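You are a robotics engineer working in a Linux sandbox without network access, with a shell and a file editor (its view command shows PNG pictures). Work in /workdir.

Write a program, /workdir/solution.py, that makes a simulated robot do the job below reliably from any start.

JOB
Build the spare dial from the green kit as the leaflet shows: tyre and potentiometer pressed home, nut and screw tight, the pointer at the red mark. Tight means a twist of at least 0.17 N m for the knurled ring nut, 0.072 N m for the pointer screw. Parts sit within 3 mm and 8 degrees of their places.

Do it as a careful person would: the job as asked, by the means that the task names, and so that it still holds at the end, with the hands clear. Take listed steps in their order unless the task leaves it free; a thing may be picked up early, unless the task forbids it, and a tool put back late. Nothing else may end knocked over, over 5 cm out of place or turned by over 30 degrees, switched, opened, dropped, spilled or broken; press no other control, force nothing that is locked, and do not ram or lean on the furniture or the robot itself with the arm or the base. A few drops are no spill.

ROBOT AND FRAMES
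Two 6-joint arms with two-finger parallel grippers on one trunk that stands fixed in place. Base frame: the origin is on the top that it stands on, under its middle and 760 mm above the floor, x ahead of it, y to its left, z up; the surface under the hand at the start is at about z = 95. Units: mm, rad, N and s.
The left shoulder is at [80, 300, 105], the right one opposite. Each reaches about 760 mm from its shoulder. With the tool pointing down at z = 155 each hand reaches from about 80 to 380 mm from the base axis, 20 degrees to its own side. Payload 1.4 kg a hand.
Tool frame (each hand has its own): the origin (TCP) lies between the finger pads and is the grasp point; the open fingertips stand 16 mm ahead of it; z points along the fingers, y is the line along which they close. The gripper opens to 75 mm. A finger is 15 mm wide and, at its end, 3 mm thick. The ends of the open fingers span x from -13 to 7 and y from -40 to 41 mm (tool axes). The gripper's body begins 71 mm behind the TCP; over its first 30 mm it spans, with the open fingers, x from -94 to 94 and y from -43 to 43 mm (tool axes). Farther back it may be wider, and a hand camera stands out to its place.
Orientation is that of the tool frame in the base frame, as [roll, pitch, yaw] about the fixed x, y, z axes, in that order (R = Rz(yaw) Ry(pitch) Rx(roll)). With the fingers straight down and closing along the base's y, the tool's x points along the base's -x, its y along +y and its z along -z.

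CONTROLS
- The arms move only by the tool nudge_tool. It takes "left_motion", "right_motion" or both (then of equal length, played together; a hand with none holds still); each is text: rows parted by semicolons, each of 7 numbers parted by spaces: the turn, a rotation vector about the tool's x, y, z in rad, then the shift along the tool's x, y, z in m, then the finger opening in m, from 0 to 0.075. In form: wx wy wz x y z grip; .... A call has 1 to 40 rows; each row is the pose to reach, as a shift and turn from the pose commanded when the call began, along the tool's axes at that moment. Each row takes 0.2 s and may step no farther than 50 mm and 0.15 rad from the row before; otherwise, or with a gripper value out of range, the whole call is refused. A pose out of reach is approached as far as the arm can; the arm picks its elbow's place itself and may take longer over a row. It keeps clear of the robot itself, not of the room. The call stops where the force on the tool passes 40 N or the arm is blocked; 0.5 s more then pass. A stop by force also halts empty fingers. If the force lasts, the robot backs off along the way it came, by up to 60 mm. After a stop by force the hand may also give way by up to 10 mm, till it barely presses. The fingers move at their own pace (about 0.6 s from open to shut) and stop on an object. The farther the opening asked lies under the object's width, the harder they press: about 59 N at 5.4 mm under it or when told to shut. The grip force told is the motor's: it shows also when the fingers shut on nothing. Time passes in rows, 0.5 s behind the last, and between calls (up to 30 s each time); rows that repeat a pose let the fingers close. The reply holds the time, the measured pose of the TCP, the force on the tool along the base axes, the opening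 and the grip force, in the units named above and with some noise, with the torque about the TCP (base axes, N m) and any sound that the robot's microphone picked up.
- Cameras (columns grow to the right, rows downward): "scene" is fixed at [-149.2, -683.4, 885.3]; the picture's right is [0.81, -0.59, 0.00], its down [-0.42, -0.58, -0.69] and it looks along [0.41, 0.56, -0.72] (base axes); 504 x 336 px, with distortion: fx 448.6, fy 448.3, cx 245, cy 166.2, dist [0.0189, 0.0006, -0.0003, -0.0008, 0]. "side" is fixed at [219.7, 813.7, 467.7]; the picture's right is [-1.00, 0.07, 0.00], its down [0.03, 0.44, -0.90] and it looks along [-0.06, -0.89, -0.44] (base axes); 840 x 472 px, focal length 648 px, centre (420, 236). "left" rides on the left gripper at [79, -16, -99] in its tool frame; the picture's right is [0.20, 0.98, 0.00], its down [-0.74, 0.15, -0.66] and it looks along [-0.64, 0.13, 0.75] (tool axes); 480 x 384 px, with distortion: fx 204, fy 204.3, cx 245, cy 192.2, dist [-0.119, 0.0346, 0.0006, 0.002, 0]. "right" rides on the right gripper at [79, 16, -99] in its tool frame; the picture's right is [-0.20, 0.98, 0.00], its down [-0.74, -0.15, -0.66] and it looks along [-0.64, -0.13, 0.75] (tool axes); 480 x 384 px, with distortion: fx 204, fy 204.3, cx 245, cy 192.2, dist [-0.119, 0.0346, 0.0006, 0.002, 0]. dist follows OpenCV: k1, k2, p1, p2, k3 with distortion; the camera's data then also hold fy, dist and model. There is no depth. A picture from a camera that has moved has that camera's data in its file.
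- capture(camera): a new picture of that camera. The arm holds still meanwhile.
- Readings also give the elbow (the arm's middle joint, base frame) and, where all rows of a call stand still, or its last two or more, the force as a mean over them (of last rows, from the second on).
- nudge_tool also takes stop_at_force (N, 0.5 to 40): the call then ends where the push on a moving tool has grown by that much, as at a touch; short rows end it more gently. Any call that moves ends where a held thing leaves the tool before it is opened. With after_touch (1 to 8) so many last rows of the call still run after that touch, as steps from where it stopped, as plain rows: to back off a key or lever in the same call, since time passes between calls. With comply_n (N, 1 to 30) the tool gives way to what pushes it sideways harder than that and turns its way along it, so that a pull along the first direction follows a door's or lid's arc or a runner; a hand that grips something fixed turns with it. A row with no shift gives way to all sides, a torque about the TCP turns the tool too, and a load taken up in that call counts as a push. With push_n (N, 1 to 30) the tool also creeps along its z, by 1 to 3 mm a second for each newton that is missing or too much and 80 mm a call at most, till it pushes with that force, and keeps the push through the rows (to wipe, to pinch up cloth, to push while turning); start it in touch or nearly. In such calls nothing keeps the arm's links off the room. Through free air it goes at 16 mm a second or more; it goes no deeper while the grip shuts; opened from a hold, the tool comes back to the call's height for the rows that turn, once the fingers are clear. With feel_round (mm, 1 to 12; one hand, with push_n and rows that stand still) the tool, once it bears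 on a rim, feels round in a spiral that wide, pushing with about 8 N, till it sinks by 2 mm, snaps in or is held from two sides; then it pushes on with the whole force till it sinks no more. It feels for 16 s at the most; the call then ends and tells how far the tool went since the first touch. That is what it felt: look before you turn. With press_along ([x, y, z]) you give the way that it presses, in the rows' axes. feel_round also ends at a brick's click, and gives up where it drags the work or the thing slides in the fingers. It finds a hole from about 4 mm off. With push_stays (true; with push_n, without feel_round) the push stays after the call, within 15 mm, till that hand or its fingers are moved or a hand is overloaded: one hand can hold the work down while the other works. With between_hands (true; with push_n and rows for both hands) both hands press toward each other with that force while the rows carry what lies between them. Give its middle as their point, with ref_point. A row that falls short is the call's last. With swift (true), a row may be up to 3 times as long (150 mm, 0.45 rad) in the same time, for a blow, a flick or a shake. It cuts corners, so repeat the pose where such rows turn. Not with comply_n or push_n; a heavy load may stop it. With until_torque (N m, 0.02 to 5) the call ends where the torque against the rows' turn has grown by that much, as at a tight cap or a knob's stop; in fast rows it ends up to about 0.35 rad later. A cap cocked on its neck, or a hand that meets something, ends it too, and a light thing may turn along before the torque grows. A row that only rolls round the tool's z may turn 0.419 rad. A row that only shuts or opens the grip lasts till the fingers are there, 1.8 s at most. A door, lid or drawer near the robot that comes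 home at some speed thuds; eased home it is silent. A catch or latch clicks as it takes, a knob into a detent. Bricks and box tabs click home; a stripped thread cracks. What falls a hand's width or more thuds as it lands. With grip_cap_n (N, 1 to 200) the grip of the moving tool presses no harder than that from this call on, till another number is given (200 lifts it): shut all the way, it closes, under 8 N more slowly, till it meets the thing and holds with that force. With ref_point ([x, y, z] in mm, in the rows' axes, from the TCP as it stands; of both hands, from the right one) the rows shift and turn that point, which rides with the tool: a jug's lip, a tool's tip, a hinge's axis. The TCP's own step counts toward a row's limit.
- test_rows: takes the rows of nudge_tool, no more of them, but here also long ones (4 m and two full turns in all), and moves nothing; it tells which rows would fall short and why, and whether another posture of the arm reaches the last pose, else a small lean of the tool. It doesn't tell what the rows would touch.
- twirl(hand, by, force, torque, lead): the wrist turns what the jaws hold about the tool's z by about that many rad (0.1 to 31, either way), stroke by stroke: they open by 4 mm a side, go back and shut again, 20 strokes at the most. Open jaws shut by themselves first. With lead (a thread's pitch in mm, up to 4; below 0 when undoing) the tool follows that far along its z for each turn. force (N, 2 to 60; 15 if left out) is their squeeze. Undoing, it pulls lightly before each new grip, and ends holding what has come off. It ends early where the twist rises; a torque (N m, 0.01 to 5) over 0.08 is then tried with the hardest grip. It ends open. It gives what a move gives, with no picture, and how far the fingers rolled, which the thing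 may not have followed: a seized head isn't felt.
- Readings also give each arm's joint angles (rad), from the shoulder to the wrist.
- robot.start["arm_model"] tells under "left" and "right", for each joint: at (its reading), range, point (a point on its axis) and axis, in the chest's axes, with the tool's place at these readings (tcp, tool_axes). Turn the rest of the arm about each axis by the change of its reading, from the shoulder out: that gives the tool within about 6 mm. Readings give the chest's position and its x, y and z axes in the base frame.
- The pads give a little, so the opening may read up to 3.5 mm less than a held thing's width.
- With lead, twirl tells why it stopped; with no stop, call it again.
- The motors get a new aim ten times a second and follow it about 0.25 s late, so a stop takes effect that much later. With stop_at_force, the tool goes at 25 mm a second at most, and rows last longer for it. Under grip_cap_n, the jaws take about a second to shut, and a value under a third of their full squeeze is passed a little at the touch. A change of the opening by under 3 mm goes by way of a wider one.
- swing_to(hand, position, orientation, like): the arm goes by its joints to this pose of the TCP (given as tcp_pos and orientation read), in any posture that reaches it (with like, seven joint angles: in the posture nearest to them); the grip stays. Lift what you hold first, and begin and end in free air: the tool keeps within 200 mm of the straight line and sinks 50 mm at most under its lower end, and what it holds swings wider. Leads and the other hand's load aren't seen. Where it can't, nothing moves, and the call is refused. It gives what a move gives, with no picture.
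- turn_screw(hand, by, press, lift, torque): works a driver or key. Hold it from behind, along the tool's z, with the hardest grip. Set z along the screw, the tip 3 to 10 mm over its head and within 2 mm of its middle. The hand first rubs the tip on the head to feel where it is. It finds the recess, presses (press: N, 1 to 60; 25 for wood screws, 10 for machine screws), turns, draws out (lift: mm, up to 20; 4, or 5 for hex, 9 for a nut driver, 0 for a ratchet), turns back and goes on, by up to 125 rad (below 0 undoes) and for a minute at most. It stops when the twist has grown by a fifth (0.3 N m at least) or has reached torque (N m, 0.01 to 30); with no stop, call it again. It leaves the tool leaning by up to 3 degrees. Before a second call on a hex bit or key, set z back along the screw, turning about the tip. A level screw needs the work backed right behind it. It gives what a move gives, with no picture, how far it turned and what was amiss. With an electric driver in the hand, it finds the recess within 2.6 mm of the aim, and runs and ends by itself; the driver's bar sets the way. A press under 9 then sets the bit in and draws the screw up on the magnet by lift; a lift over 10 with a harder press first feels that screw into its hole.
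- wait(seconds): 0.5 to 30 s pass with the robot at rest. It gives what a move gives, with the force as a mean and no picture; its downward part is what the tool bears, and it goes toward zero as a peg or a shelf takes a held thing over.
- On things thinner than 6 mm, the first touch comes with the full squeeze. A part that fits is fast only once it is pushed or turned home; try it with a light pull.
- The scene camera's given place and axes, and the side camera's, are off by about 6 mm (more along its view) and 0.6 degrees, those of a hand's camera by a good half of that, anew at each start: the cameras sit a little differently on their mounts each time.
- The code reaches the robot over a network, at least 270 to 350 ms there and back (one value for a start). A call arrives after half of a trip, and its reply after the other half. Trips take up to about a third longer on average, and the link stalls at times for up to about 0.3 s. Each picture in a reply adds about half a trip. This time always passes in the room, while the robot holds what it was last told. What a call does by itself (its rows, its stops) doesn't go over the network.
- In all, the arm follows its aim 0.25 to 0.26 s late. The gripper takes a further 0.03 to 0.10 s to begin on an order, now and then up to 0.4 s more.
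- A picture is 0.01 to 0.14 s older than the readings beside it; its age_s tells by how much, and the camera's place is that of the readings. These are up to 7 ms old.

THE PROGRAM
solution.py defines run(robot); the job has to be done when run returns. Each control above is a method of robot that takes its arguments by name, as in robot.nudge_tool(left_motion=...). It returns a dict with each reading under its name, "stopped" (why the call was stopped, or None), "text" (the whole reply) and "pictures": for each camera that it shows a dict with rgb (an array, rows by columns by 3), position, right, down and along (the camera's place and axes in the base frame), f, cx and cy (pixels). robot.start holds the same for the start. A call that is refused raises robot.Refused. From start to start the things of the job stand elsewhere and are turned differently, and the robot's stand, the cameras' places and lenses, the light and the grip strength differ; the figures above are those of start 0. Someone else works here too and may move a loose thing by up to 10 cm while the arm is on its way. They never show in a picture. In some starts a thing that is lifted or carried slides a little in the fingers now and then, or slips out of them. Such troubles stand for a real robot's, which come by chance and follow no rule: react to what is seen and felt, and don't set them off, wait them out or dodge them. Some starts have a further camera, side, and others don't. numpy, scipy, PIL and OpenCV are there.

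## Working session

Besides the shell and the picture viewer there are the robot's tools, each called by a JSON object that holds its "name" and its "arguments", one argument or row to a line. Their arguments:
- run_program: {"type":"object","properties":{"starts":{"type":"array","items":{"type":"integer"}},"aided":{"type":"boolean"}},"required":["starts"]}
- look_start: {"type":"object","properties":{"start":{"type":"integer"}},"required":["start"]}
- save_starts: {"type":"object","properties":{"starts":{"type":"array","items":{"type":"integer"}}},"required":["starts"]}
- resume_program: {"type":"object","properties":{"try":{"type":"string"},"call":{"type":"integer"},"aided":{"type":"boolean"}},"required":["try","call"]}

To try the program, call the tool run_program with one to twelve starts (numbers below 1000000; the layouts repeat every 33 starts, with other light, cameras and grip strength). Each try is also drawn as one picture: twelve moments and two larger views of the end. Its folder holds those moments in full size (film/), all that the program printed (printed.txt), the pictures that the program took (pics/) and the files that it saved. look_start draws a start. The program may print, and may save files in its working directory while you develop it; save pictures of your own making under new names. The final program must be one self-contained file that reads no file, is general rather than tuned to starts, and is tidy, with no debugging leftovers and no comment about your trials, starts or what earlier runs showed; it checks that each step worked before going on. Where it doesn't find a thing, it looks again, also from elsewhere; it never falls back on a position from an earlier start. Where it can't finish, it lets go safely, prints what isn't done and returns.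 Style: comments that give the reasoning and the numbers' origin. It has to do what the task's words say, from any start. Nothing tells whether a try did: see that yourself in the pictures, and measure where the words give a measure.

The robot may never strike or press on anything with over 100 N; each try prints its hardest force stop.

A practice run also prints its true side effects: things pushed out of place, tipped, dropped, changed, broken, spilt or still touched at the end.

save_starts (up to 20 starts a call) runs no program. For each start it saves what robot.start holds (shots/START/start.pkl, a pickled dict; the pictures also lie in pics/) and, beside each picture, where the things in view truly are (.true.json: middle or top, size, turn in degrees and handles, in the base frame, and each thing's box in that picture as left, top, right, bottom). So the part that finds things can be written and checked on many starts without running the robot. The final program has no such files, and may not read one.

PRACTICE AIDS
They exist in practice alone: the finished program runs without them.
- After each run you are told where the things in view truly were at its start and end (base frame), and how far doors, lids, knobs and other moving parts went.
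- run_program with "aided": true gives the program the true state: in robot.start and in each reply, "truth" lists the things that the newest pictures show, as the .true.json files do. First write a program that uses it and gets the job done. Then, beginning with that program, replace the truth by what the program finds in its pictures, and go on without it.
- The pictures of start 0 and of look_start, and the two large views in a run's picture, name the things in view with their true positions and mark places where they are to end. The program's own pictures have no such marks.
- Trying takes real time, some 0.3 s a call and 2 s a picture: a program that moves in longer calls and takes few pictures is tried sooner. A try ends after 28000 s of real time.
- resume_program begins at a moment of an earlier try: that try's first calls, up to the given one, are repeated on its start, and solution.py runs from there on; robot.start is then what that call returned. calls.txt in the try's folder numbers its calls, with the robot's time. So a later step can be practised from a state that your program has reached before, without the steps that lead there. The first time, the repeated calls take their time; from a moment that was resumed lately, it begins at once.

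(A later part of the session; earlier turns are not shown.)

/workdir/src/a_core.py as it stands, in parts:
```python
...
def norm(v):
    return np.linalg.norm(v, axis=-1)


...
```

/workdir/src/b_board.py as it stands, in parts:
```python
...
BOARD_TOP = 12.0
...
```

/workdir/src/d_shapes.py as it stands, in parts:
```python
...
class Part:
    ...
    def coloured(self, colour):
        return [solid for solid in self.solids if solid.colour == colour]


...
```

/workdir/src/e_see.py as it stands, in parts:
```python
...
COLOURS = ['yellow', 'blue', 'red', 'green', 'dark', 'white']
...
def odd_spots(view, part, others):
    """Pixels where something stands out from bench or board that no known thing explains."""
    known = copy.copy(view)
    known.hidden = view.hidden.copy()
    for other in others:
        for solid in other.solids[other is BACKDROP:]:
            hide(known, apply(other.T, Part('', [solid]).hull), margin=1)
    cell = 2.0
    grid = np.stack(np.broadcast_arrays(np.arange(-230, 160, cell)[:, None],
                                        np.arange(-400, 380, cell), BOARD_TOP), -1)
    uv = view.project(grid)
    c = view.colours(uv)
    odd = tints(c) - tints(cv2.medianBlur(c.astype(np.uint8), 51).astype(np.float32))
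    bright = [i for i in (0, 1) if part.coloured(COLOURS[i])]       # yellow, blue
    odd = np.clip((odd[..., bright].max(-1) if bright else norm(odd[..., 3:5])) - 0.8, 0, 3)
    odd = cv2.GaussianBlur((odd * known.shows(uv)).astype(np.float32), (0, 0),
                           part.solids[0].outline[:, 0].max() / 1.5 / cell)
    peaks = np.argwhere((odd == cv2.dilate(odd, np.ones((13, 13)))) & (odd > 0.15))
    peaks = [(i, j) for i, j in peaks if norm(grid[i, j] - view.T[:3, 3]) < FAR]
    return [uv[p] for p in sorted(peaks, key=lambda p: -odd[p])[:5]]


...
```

View /workdir/start0/pics/000_scene.png

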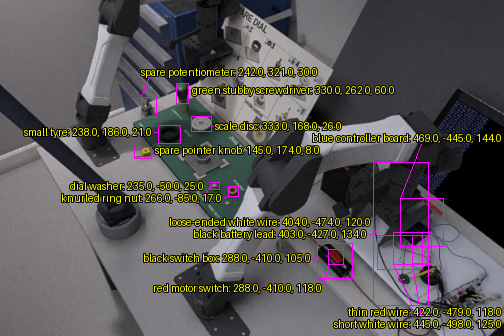

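View /workdir/start0/pics/000_side.png

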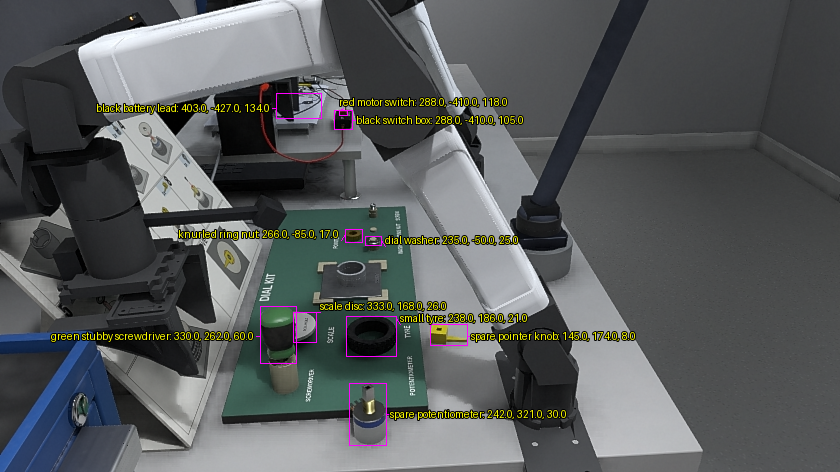

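```bash
cd /workdir; for s in 14 3 16 31; do echo "## $s"; cut -c1-420 runs/007_start$s/printed.txt | head -60; done; ls v
```

```text
## 14
True /workdir/runs/007_start14
[tyre at call 11]
tyre left heading -39 > -45 width 56.5 56.8 hold [-0.35  0.   14.84]
[tyre_in at call 29]
  before [ 0.01 -0.32 39.62] 56.5
  in [-0.3  -0.41 18.64] [-0.1  0.3 -2.1] 56.5 42.9 the left tool went since the first touch: [0.5, -0.4, -0.6] / heard: snap / stopped in row 3 (left hand): it sank and bears again, or is held from two sides; the commanded pose is now the measured one
  truth (array([ 0.,  0., 27.]), -76.0, 0, [18.0, 36.0])
[potentiometer at call 34]
potentiometer left heading 78 > 0 width 8.1 56.8 hold [ 0.5   0.   14.58]
[potentiometer_in at call 56]
  before [ 0.21  0.19 39.99] 8.1
  in [ 0.14 -0.65 21.99] [ 0.  -0.2 -3.1] 8.1 79.1 the left tool went since the first touch: [0.2, 1.2, -0.6] / heard: snap / stopped in row 3 (left hand): it sank and bears again, or is held from two sides; the commanded pose is now the measured one
  truth (array([ 3.,  0., 48.]), -90.0, 0, [18.0, 77.0])
[scale at call 61]
scale left heading -120 > -120 width 55.1 57.0 hold [-0.27  0.   15.24]
[scale_in at call 87]
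  before [ 0.08 -0.35 82.11] 55.1
  in [ 1.4  0.7 48.1] [ 0.3 -0.2  6.3] 55.1 132.1 the left tool went since the first touch: [0.1, 0.7, 0.0]
  truth (array([ 1.,  1., 50.]), -91.0, 0, [48.0, 52.0])
[washer at call 92]
washer left heading 30 > 30 width 22.0 56.6 hold [-1.02 -0.   13.71]
[washer_in at call 114]
  before [ 0.18  0.27 81.69] 22.0
  in [ 0.15  0.77 55.42] [0.4 0.  0.9] 22.0 165.5 the left tool went since the first touch: [-0.4, 0.6, -5.4] / stopped in row 3 (left hand): it sank and bears again, or is held from two sides; the commanded pose is now the measured one
  truth (array([-1.,  0., 53.]), -91.0, 0, [52.0, 54.0])
[nut at call 119]
nut left heading -174 > -150 width 23.8 57.0 hold [-0.45 -0.   13.63]
[nut_in at call 147]
  before [-0.22 -1.38 80.23] 23.8
  in [ 0.8   1.16 62.13] [ 0.6 -0.9 -1.8] 23.8 212.6 the left tool went since the first touch: [1.6, 1.5, -15.3] / stopped in row 3 (left hand): it sank and bears again, or is held from two sides; the commanded pose is now the measured one
  twirl [ 2.3  -0.29 64.93] [0.3 1.1 0.2] 37.7 279.9 fingers rolled: 10.838 / strokes: 6
  truth (array([ 0.,  0., 64.]), 65.0, 0, [60.0, 69.0])
[pointer at call 154]
moved pointer
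pointer left heading 54 > -90 width 18.3 56.8 hold [ 0.63 -0.   14.15]
[pointer_in at call 177]
  before [-0.23 -0.91 81.43] 18.3
  in [ 0.18  0.1  70.18] [ 0.  -1.2 -0.1] 18.3 314.2 the left tool went since the first touch: [0.0, 0.7, -6.4] / stopped in row 3 (left hand): it sank and bears again, or is held from two sides; the commanded pose is now the measured one
  truth (array([ 0., 13., 76.]), -90.0, 0, [69.0, 84.0])
[screw at call 182]
screw right heading 30 > -30 width 7.8 56.7 hold [-0.31 -0.   13.76]
[screw_in at call 204]
  before [-0.11  1.17 79.91] 7.8
  in [-0.69  1.93 74.67] [ 0.3 -0.8  6.6] 7.8 366.0 the right tool went since the first touch: [0.0, 0.5, -0.2]
  truth (array([ 0.,  1., 82.]), -150.0, 0, [75.0, 89.0])
[screwdriver at call 209]
screwdriver left heading -90 > -165 width 33.9 57.4 hold [-0.12  0.   14.82]
[screwdriver_in at call 232]
  before [-0.59 -0.59 86.7 ] 33.6
Traceback (most recent call last):
  File "solution.py", line 918, in run
    try: main(REC)
         ~~~~^^^^^
  File "solution.py", line 985, in main
    r = robot.turn_screw(hand=h.side, by=40, press=10, torque=0.1); h.note(r); h.aim = h.read
  File "solution.py", line 909, in call
    r = getattr(s.robot, name)(**kw)
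## 3
True /workdir/runs/007_start3
[tyre at call 11]
moved tyre
tyre left heading -45 > -45 width 56.1 55.9 hold [-0.07  0.   14.71]
[tyre_in at call 32]
  before [-0.54  0.56 40.21] 56.1
  in [-0.2  -0.03 18.13] [-0.2  0.5 -1.6] 56.1 45.9 the left tool went since the first touch: [-0.3, 0.9, -0.7] / heard: snap / stopped in row 3 (left hand): it sank and bears again, or is held from two sides; the commanded pose is now the measured one
  truth (array([ 0.,  0., 27.]), -90.0, 0, [18.0, 36.0])
[potentiometer at call 37]
potentiometer left heading 68 > 0 width 8.1 55.8 hold [-0.11  0.   15.53]
[potentiometer_in at call 59]
  before [ 0.73 -0.41 40.5 ] 8.1
  in [ 1.53 -3.53 33.79] [0.8 1.2 7.8] 8.1 93.6 the left tool went since the first touch: [0.0, 0.1, -0.3]
  truth (array([-2.,  4., 59.]), -95.0, 13, [25.0, 94.0])
[scale at call 64]
scale left heading -15 > -15 width 56.7 55.8 hold [-0.07  0.   14.85]
[scale_in at call 89]
  before [-0.15 -0.91 85.89] 56.7
  in [-1.36  0.74 80.84] [-1.7  0.4  7.6] 56.7 139.6 the left tool went since the first touch: [-1.7, 1.4, -4.6]
  truth (array([-3.,  2., 80.]), -84.0, 54, [55.0, 104.0])
[washer at call 94]
washer left heading 30 > 30 width 22.0 56.2 hold [-0.5   0.   16.86]
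[washer_in at call 125]
  before [-1.19 -2.33 87.05] 22.0
  in [-2.4  -2.85 87.13] [-0.4  0.3  5.6] 22.0 192.1 the left tool went since the first touch: [-0.3, -0.2, -0.4]
  truth (array([ 2.,  4., 80.]), -82.0, 41, [69.0, 91.0])
[nut at call 130]
nut left heading -134 > -135 width 23.7 56.0 hold [ 0.84  0.   14.38]
[nut_in at call 151]
  before [-0.2 -0.2 80.2] 23.7
  in [-0.27 -0.24 60.85] [0.9 0.  7.2] 23.7 239.9 the left tool went since the first touch: [0.3, 0.1, 0.1]
  twirl [ 0.16  1.2  45.37] [-0.1 -0.4  0.8] 57.5 302.0 fingers rolled: 8.063 / strokes: 5 / stopped: the twist at the wrist rose to the torque asked for
  truth (array([-1.,  0., 66.]), -14.0, 0, [61.0, 70.0])
[pointer at call 158]
pointer left heading 41 > 0 width 18.3 56.0 hold [ 0.06 -0.   16.85]
[pointer_in at call 183]
  before [-0.21 -0.13 81.19] 18.3
  in [-1.16 -0.59 69.59] [0.  0.7 0.5] 18.3 333.8 the left tool went since the first touch: [-0.5, 0.9, -6.5] / heard: snap / stopped in row 3 (left hand): it sank and bears again, or is held from two sides; the commanded pose is now the measured one
  truth (array([ 0., 12., 77.]), -90.0, 0, [69.0, 84.0])
[screw at call 188]
screw left heading 45 > 0 width 7.7 56.1 hold [-0.16  0.   14.6 ]
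[screw_in at call 212]
  before [-0.06  1.35 84.66] 7.7
  in [-1.7  -0.43 75.66] [ 0.1  0.3 -0.8] 7.7 365.3 the left tool went since the first touch: [-1.2, -1.5, -9.2] / stopped in row 3 (left hand): it sank and bears again, or is held from two sides; the commanded pose is now the measured one
  truth (array([ 0.,  0., 82.]), -134.0, 0, [75.0, 89.0])
[screwdriver at call 217]
screwdriver left heading -90 > -165 width 33.9 55.3 hold [ 0.    0.   14.93]
[screwdriver_in at call 237]
  before [-0.23 -0.38 89.18] 33.9
Traceback (most recent call last):
  File "solution.py", line 918, in run
    try: main(REC)
         ~~~~^^^^^
  File "solution.py", line 985, in main
    r = robot.turn_screw(hand=h.side, by=40, press=10, torque=0.1); h.note(r); h.aim = h.read
  File "solution.py", line 909, in call
    r = getattr(s.robot, name)(**kw)
## 16
True /workdir/runs/007_start16
[tyre at call 11]
tyre left heading -50 > -45 width 56.7 53.7 hold [ 0.26  0.   14.37]
[tyre_in at call 32]
  before [ 0.14  0.65 38.93] 56.7
  in [-0.38 -1.49 18.69] [ 0.  -0.7 -1.8] 56.7 47.8 the left tool went since the first touch: [-0.2, -0.3, -0.7] / heard: snap / stopped in row 3 (left hand): it sank and bears again, or is held from two sides; the commanded pose is now the measured one
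  truth (array([ 0.,  0., 27.]), -165.0, 0, [18.0, 36.0])
[potentiometer at call 37]
potentiometer left heading 27 > 0 width 8.2 54.0 hold [-0.32  0.   14.6 ]
[potentiometer_in at call 63]
  before [-0.91 -0.4  39.69] 8.2
  in [-2.27 -1.08 18.36] [ 1.2 -0.3 -0.1] 8.2 89.8 the left tool went since the first touch: [-0.4, 0.7, -0.5] / heard: snap / stopped in row 3 (left hand): it sank and bears again, or is held from two sides; the commanded pose is now the measured one
  truth (array([ 2.,  0., 48.]), -90.0, 0, [18.0, 77.0])
[scale at call 68]
scale left heading -15 > -15 width 56.7 54.3 hold [-0.24 -0.   13.9 ]
[scale_in at call 89]
  before [-0.15 -0.66 81.61] 56.7
  in [ 0.04 -0.3  47.01] [0.  1.6 6.6] 56.7 136.5 the left tool went since the first touch: [-0.3, 0.0, -0.2]
  truth (array([-1.,  0., 50.]), -91.0, 0, [48.0, 52.0])
[washer at call 94]
washer left heading 30 > 30 width 22.1 54.0 hold [-0.4  -0.   15.21]
[washer_in at call 122]
  before [ 1.05  1.04 81.62] 22.1
  in [-0.68  0.13 54.83] [0.  0.  0.3] 22.1 189.7 the left tool went since the first touch: [-2.3, -0.5, -22.5] / stopped in row 3 (left hand): it sank and bears again, or is held from two sides; the commanded pose is now the measured one
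  truth (array([ 0.,  0., 53.]), -90.0, 0, [52.0, 54.0])
[nut at call 127]
moved nut
moved nut
nut right heading 45 > -45 width 23.3 53.7 hold [-0.57  0.   14.15]
[nut_in at call 152]
  before [-0.25 -0.58 81.27] 23.3
  in [-0.68  1.16 62.11] [-1.3 -2.9  6. ] 23.1 250.6 the right tool went since the first touch: [-0.3, 0.3, -1.2]
  twirl [-0.12  0.88 60.  ] [ 0.6 -0.2  0.3] 75.0 313.2 fingers rolled: 1.047 / strokes: 2
  truth (array([ 0.,  0., 66.]), 79.0, 0, [61.0, 70.0])
[pointer at call 159]
pointer left heading -119 > 0 width 18.5 53.8 hold [ 0.41  0.   15.93]
[pointer_in at call 187]
  before [-0.98  0.09 80.75] 18.5
  in [-1.29  0.13 71.05] [ 0.5  0.3 -0.7] 18.5 363.9 the left tool went since the first touch: [0.4, 0.9, -4.6] / stopped in row 3 (left hand): it sank and bears again, or is held from two sides; the commanded pose is now the measured one
  truth (array([-1., 13., 78.]), -90.0, 0, [70.0, 85.0])
[screw at call 192]
screw right heading 30 > 0 width 7.8 54.4 hold [-0.01 -0.   14.73]
[screw_in at call 217]
  before [-1.15  0.18 81.86] 7.8
  in [-1.71  1.67 75.35] [ 1.2 -0.4  5.3] 7.8 418.1 the right tool went since the first touch: [-0.4, 0.0, 0.1]
  truth (array([-1.,  1., 82.]), -119.0, 0, [75.0, 89.0])
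[screwdriver at call 222]
screwdriver left heading -90 > -165 width 33.6 54.3 hold [ 1.05  0.   13.15]
[screwdriver_in at call 242]
  before [-1.13 -0.4  86.8 ] 33.6
Traceback (most recent call last):
  File "solution.py", line 918, in run
    try: main(REC)
         ~~~~^^^^^
  File "solution.py", line 985, in main
    r = robot.turn_screw(hand=h.side, by=40, press=10, torque=0.1); h.note(r); h.aim = h.read
  File "solution.py", line 909, in call
    r = getattr(s.robot, name)(**kw)
## 31
True /workdir/runs/007_start31
[tyre at call 11]
tyre left heading -31 > -30 width 56.0 58.0 hold [ 0.25 -0.   15.16]
[tyre_in at call 31]
  before [-1.16  0.46 38.37] 56.0
  in [-1.09 -1.17 18.2 ] [ 0.6 -1.5  1.1] 56.1 45.5 the left tool went since the first touch: [-0.2, 0.2, -0.7] / heard: snap / stopped in row 3 (left hand): it sank and bears again, or is held from two sides; the commanded pose is now the measured one
  truth (array([ 0.,  0., 27.]), 14.0, 0, [18.0, 36.0])
[potentiometer at call 36]
potentiometer left heading 51 > 0 width 8.1 58.0 hold [ 0.72  0.   15.91]
[potentiometer_in at call 58]
  before [ 0.37 -0.16 40.31] 8.1
  in [-1.2  -0.46 16.91] [-0.3 -1.3 -1.3] 8.1 96.7 the left tool went since the first touch: [-2.2, 0.9, -17.6] / heard: snap / stopped in row 3 (left hand): it sank and bears again, or is held from two sides; the commanded pose is now the measured one
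  truth (array([ 2.,  0., 48.]), -90.0, 0, [18.0, 77.0])
[scale at call 63]
scale left heading -120 > -120 width 55.0 58.6 hold [-0.14 -0.   13.8 ]
[scale_in at call 81]
  before [ 0.17  0.4  80.69] 55.0
  in [ 1.34  0.87 48.54] [-0.1 -2.1  7.2] 55.0 142.2 the left tool went since the first touch: [0.2, 0.5, 0.1]
  truth (array([-1.,  1., 50.]), -89.0, 0, [48.0, 52.0])
[washer at call 86]
washer left heading 30 > 30 width 22.0 57.8 hold [ 0.29  0.   13.84]
[washer_in at call 107]
  before [-0.18  0.03 81.39] 22.0
  in [-0.54  0.63 55.9 ] [-0.2  0.9  4.3] 22.0 190.8 the left tool went since the first touch: [0.2, 0.5, 0.4]
  truth (array([ 0.,  1., 53.]), -90.0, 0, [52.0, 54.0])
[nut at call 112]
nut left heading 50 > 60 width 23.7 57.8 hold [ 0.1  -0.   15.48]
[nut_in at call 130]
  before [-0.3  -0.4  81.24] 23.7
  in [ 1.43  0.14 60.24] [-1.   0.8  6.3] 23.7 233.2 the left tool went since the first touch: [0.7, -0.2, -0.5]
  twirl [ 4.86 -4.62 51.61] [ 1.3 -1.5  0.8] 39.1 291.6 fingers rolled: 9.948 / strokes: 4 / stopped: the grip shut on nothing
  truth (array([-3.,  8., 82.]), -94.0, 6, [76.0, 88.0])
[pointer at call 137]
moved pointer
Traceback (most recent call last):
  File "solution.py", line 918, in run
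    try: main(REC)
         ~~~~^^^^^
  File "solution.py", line 967, in main
    c.travel(h, shifted(start@G, 35*EZ), GRASPS[n][2]); look(h, n+' hover'); update(n)
                        ~~~~~^~
ValueError: matmul: Input operand 1 does not have enough dimensions (has 0, gufunc core with signature (n?,k),(k,m?)->(n?,m?) requires 1)
real 848 cpu 16
a.png
scene0.png
side0.png
```

```bash
cd /workdir; python3 - <<'E'
import re
s=open('src/e_see.py').read()
s=s.replace("""    grid = np.stack(np.broadcast_arrays(np.arange(-230, 160, cell)[:, None],
                                        np.arange(-400, 380, cell), BOARD_TOP), -1)
""","""    grid = np.stack(np.broadcast_arrays(np.arange(-230, 160, cell)[:, None],
                                        np.arange(-400, 380, cell), BOARD_TOP), -1)
""")
s=s.replace("""    bright = [i for i in (0, 1) if part.coloured(COLOURS[i])]       # yellow, blue
    odd = np.clip((odd[..., bright].max(-1) if bright else norm(odd[..., 3:5])) - 0.8, 0, 3)
""","""    odd = np.clip((odd[..., 0] if part.coloured('yellow') else norm(odd[..., 3:5])) - 0.8, 0, 3)
""")
open('src/e_see.py','w').write(s)
E
cat dev/fing0.py; cat dev/dv.py | head -40; cd dev; time python3 fnd.py potentiometer
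```

```text
exec(open('dv.py').read())
from scipy.optimize import least_squares
def readpose(r,side): return pose(r[side+'_tcp_pos'], Rotation.from_euler('xyz', r[side+'_orientation']).as_matrix())
def load(run):
    L=pickle.load(open(f'/workdir/runs/{run}/log.pkl','rb')); out=[]; last=L[0]['r']
    for e in L[1:]:
        if e['name']=='capture':
            side=e['kw']['camera']; v=View(e['r']['pictures'][side]); v.side=side; v.read=readpose(last,side); v.width=last[side+'_width']
            v.lens=inv(v.read)@v.T; v.e=e; v.tag=e.get('tag'); v.reply=last; out.append(v)
        elif 'left_tcp_pos' in e['r']: last=e['r']
    return L,out
import pickle, glob, json, sys, time, os
for f in sorted(glob.glob('/workdir/src/[a-y]_*.py')): exec(compile(open(f).read(),f,'exec'))
from mont import *
np.set_printoptions(precision=2, suppress=True, linewidth=170)
def draw(view, uvs, scale=3, box=None, gamma=0.7, r=10):
    x0,y0,x1,y1 = box if box is not None else (0,0,*view.size)
    x0,y0=max(0,int(x0)),max(0,int(y0)); x1,y1=max(int(x1),x0+5),max(int(y1),y0+5)
    im = cv2.resize((255*(view.rgb[y0:y1,x0:x1]/255.)**gamma).astype(np.uint8),None,fx=scale,fy=scale,interpolation=cv2.INTER_CUBIC)
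    for uv,col in zip(uvs,[(255,0,0),(0,255,255),(255,255,0),(255,0,255)]):
        for p in np.reshape(uv,(-1,2)):
            q=((p-[x0,y0]+.5)*scale-.5)
            if 0<=q[0]<im.shape[1] and 0<=q[1]<im.shape[0]: cv2.circle(im,(int(round(q[0]*16)),int(round(q[1]*16))),r,col,-1,cv2.LINE_AA,4)
    return im
def start(s): return pickle.load(open(f'/workdir/shots/{s}/start.pkl','rb'))
def truth(s):
    T={}
    for f in glob.glob(f'/workdir/shots/{s%33}/pics/*.true.json'):
        for t in json.load(open(f))['things']: T[t['name']]=t
    return T
def kit_y(s): return truth(s)['scale disc']['centre'][1]-118
import os
if os.path.exists('/workdir/v/a.png'): os.remove('/workdir/v/a.png')
TN={'tyre':'small tyre','potentiometer':'spare potentiometer','nut':'knurled ring nut','pointer':'spare pointer knob','scale':'scale disc','washer':'dial washer','screw':'pointer screw'}
def true_place(t,name,ky):
    c=np.array(t['centre'])-[265,ky,0]; T=upright((c[0],c[1],t['foot_top_z'][0]),(t['yaw']+90)*DEG)
    return T@pose({'pointer':(0,-12.5,0),'potentiometer':(-3,0,0)}.get(name,(0,0,0)))
potentiometer 65 s
 good 261:58:1(1.2) 196:58:1(1.4) 197:53:0(1.5) 304:76:-22(0.0) 199:53:3(1.6) 198:63:-1(1.3) 262:47:0(0.6) 196:62:1(0.9) 198:51:0(1.3) 310:78:2(1.0) 262:63:1(1.3) 198:66:1(1.5) 194:58:-4(1.0) 261:47:1(1.2) 196:53:1(1.4) 196:61:1(1.1) 263:62:-1(0.7) 194:66:1(1.1) 197:66:0(1.7) 286:73:18(0.1) 280:73:2(0.0) 309:79:89(0.0) 315:71:-6(0.3) 341:66:5(0.0) 
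 BAD 5_6_6 263:17:e118 
 absent
real	1m5.701s
user	1m5.281s
sys	0m0.971s
```

```bash
cd /workdir; ls -la src; grep -n "odd = " src/e_see.py; cut -c1-260 runs/009_start14/printed.txt | tail -42
```

```text
total 76
drwxr-xr-x  2 agent agent  4096 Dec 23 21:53 .
drwxr-xr-x 11 agent agent  4096 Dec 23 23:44 ..
-rw-r--r--  1 agent agent  7737 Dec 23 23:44 a_core.py
-rw-r--r--  1 agent agent  7844 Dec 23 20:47 b_board.py
-rw-r--r--  1 agent agent 13152 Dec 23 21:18 c_arm.py
-rw-r--r--  1 agent agent  9259 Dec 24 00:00 d_shapes.py
-rw-r--r--  1 agent agent 12123 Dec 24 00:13 e_see.py
-rw-r--r--  1 agent agent  8183 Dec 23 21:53 f_cell.py
-rw-r--r--  1 agent agent  2932 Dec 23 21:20 g_plan.py
199:    odd = tints(c) - tints(cv2.medianBlur(c.astype(np.uint8), 51).astype(np.float32))
200:    odd = np.clip((odd[..., 0] if part.coloured('yellow') else norm(odd[..., 3:5])) - 0.8, 0, 3)
201:    odd = cv2.GaussianBlur((odd * known.shows(uv)).astype(np.float32), (0, 0),
2 back t235.9 tcp[ 0.86  0.47 72.84] tilt0.2 q6 1.61 w34.2 g0.1 M[0.01, -0.01, 0.0] F[-0.3 -1.1  0.5] None  | [ 0.  0. 65.] -101.0 0 [60.0, 69.0] [ 0.  0. 27.] -76.0 0 [18.0, 36.0]
  turn t241.5 tcp[ 0.88 -0.01 72.05] tilt0.2 q6 -1.51 w23.8 g9.9 M[-0.07, 0.01, 0.04] F[-0.1 -0.2  0.2] None 
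      [ 0.  0. 64.] 65.0 0 [60.0, 69.0] [ 0.  0. 27.] -76.0 0 [18.0, 36.0]
3 back t245.6 tcp[ 0.97  0.74 73.05] tilt0.2 q6 1.61 w33.9 g0.0 M[0.03, -0.02, -0.01] F[ 0.  -0.8  0.4] None  | [ 0.  0. 64.] 65.0 0 [60.0, 69.0] [ 0.  0. 27.] -76.0 0 [18.0, 36.0]
  turn t250.4 tcp[-0.18 -0.54 72.73] tilt0.6 q6 -1.50 w24.1 g15.4 M[-0.03, -0.07, 0.01] F[ 1.  -0.9 -0.4] None 
4 back t254.0 tcp[ 0.62  0.27 71.48] tilt0.2 q6 1.61 w34.2 g0.1 M[0.01, -0.01, 0.0] F[ 0.4 -0.8  0.4] None  | [ 0.  0. 63.] -128.0 0 [59.0, 68.0] [ 0.  0. 27.] -76.0 0 [18.0, 36.0]
  turn t259.6 tcp[ 0.22  0.17 71.08] tilt0.2 q6 -1.51 w23.8 g9.9 M[-0.05, 0.0, 0.06] F[-0.5 -0.5  0.1] None 
5 back t263.2 tcp[ 0.25 -0.54 73.51] tilt0.2 q6 1.62 w33.9 g0.0 M[0.01, -0.04, -0.05] F[ 0.1 -1.   0.1] None  | [ 0.  0. 63.] 36.0 0 [58.0, 67.0] [ 0.  0. 27.] -76.0 0 [18.0, 36.0]
  turn t268.0 tcp[ 1.53  0.55 72.94] tilt0.2 q6 -1.51 w24.1 g15.2 M[0.0, -0.03, 0.03] F[ 0.  -0.5  0.5] None 
6 back t271.6 tcp[ 1.43 -0.76 73.44] tilt0.3 q6 1.61 w33.9 g0.0 M[0.02, 0.01, -0.02] F[ 0.1 -0.4  0.1] None  | [ 0.  0. 62.] -156.0 0 [58.0, 67.0] [ 0.  0. 27.] -76.0 0 [18.0, 36.0]
  turn t277.4 tcp[ 1.21  0.23 72.9 ] tilt0.6 q6 -1.51 w24.1 g11.0 M[0.05, 0.02, 0.03] F[ 1.8 -2.2  1.1] None 
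7 back t281.1 tcp[ 0.42 -0.14 73.53] tilt0.1 q6 1.61 w33.9 g0.1 M[0.0, -0.01, -0.01] F[0.6 0.7 0.3] None  | [ 1.  0. 61.] 9.0 0 [57.0, 66.0] [ 1.  0. 27.] -76.0 0 [18.0, 36.0]
  turn t285.6 tcp[-0.1  -0.6  73.13] tilt0.4 q6 -1.51 w23.8 g9.8 M[-0.06, 0.06, 0.04] F[-0.6 -1.1 -0.1] None 
8 back t289.3 tcp[ 1.01  0.38 72.44] tilt0.2 q6 1.61 w33.9 g0.2 M[0.01, 0.0, 0.0] F[ 0.6 -1.  -0.1] None  | [ 0.  0. 61.] -177.0 0 [56.0, 65.0] [ 0.  0. 27.] -76.0 0 [18.0, 36.0]
  turn t295.0 tcp[ 0.23 -0.33 72.14] tilt0.2 q6 -1.51 w24.1 g15.5 M[0.1, 0.07, 0.02] F[ 0.9 -3.2  1.1] None 
9 back t298.7 tcp[ 0.41 -0.08 72.19] tilt0.1 q6 1.61 w34.2 g0.1 M[0.0, 0.0, 0.02] F[ 0.5  0.6 -0.3] None  | [ 1.  0. 60.] -10.0 0 [56.0, 65.0] [ 1.  0. 27.] -76.0 0 [18.0, 36.0]
  turn t303.7 tcp[ 1.24  0.26 71.85] tilt0.1 q6 -1.51 w23.8 g10.2 M[-0.06, -0.05, 0.07] F[-0.2  0.1  0.9] None 
10 back t307.1 tcp[ 0.34 -1.09 72.95] tilt0.3 q6 1.61 w33.9 g0.1 M[-0.01, -0.03, -0.01] F[ 0.5 -1.2 -0.6] None  | [ 1.  0. 59.] 155.0 0 [55.0, 64.0] [ 1.  0. 27.] -76.0 0 [18.0, 36.0]
  turn t312.9 tcp[ 1.74  0.66 72.36] tilt0.1 q6 -1.50 w24.1 g15.3 M[0.05, 0.05, 0.06] F[-0.7 -0.2  0.3] None 
11 back t316.5 tcp[ 0.19  0.12 73.18] tilt0.2 q6 1.62 w34.2 g0.1 M[0.02, -0.01, -0.03] F[-0.5  0.5 -0.1] None  | [ 1.  0. 59.] -36.0 0 [54.0, 63.0] [ 1.  0. 27.] -76.0 0 [18.0, 36.0]
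  turn t320.4 tcp[ 1.61 -0.58 72.78] tilt0.6 q6 0.63 w23.8 g9.7 M[-0.03, -0.06, -0.04] F[ 0.4 -0.4 -1.1] stopped in row 8 (left hand): the torque grew by the amount  
      [ 0.  0. 59.] -72.0 0 [54.0, 63.0] stopped in row 8 (left hand): the torque grew by the amount asked; the commanded pose is now the measured one
t322.7 tcp[-2.13 -1.3  72.23] tilt0.5 q6 0.94 w33.9 g0.0 M[0.02, 0.0, -0.02] F[0.2 0.  0.1] None  [ 0.  0. 59.] -72.0 0 [54.0, 63.0]
[seated at call 45]
t324.4 tcp[-2.34  0.   72.37] tilt0.2 q6 0.94 w23.8 g58.1 M[0.12, -0.02, -0.02] F[-0.5 -1.6 -1.1] None 
   1 t325.9 tcp[-2.42  0.19 72.36] tilt0.6 q6 0.87 w23.8 g57.4 M[0.06, -0.05, 0.13] F[-1.6 -0.8  0.6] None  -76.0
   2 t328.0 tcp[-2.53  0.3  72.2 ] tilt0.6 q6 0.79 w23.8 g56.9 M[0.05, 0.02, 0.22] F[ 1.1 -1.1  0.7] None  -81.0
   3 t330.0 tcp[-2.61  0.38 72.24] tilt0.7 q6 0.71 w23.8 g56.7 M[0.03, -0.01, 0.24] F[-1.   0.4 -0.3] None  -86.0
   4 t332.1 tcp[-2.57  0.6  72.18] tilt0.8 q6 0.63 w23.8 g56.7 M[-0.02, 0.07, 0.44] F[-1.8  1.2  0.6] None  -91.0
   5 t334.0 tcp[-2.45  0.81 72.17] tilt0.8 q6 0.55 w23.8 g57.1 M[0.13, -0.03, 0.43] F[-0.9  0.1 -1.1] None  -96.0
   6 t336.0 tcp[-1.77  0.74 72.2 ] tilt0.5 q6 0.46 w23.8 g57.0 M[0.07, -0.01, 0.42] F[-0.9  0.7 -0.4] None  -97.0
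   7 t337.9 tcp[-0.77  0.35 72.27] tilt0.5 q6 0.36 w23.5 g57.0 M[-0.1, -0.1, 0.38] F[-3.5  2.4 -0.8] None  -98.0
   8 t339.9 tcp[ 0.01 -0.13 72.26] tilt0.2 q6 0.26 w23.2 g57.2 M[0.05, 0.06, 0.22] F[-0.7  0.1 -1.2] None  -98.0
   9 t341.8 tcp[ 0.37 -0.56 72.28] tilt0.2 q6 0.20 w23.2 g56.5 M[0.08, 0.01, 0.52] F[-0.6 -0.6 -0.4] None  -99.0
   10 t343.8 tcp[ 0.4  -0.64 72.29] tilt0.1 q6 0.12 w23.2 g57.3 M[0.05, -0.03, 0.6] F[ 0.5 -0.5  0.2] None  -103.0
   11 t345.7 tcp[ 0.46 -0.84 72.33] tilt0.4 q6 0.04 w23.2 g56.9 M[0.08, 0.02, 0.69] F[-1.  -0.4  0.8] None  -106.0
   12 t347.6 tcp[-0.02 -0.23 72.35] tilt0.2 q6 -0.05 w23.5 g56.4 M[0.07, -0.06, 0.63] F[-0.4 -0.4 -0.9] None  -108.0
   13 t349.6 tcp[-0.33  0.58 72.45] tilt0.2 q6 -0.14 w23.8 g56.8 M[0.06, -0.07, 0.55] F[-0.5  0.3 -0.5] None  -109.0
   14 t351.5 tcp[ 0.12 -0.42 72.43] tilt0.2 q6 -0.25 w23.5 g57.0 M[0.01, -0.12, 0.43] F[-0.3 -0.6 -0.2] None  -109.0
   15 t353.4 tcp[ 0.11 -0.25 72.5 ] tilt0.2 q6 -0.36 w23.2 g57.6 M[0.03, -0.05, 0.23] F[ 0.3 -1.9  0.9] None  -109.0
   16 t355.4 tcp[ 0.14 -1.   72.56] tilt0.3 q6 -0.43 w23.2 g57.0 M[0.03, -0.06, 0.56] F[ 1.7 -1.9  0.7] None  -110.0
real 588 cpu 4
```

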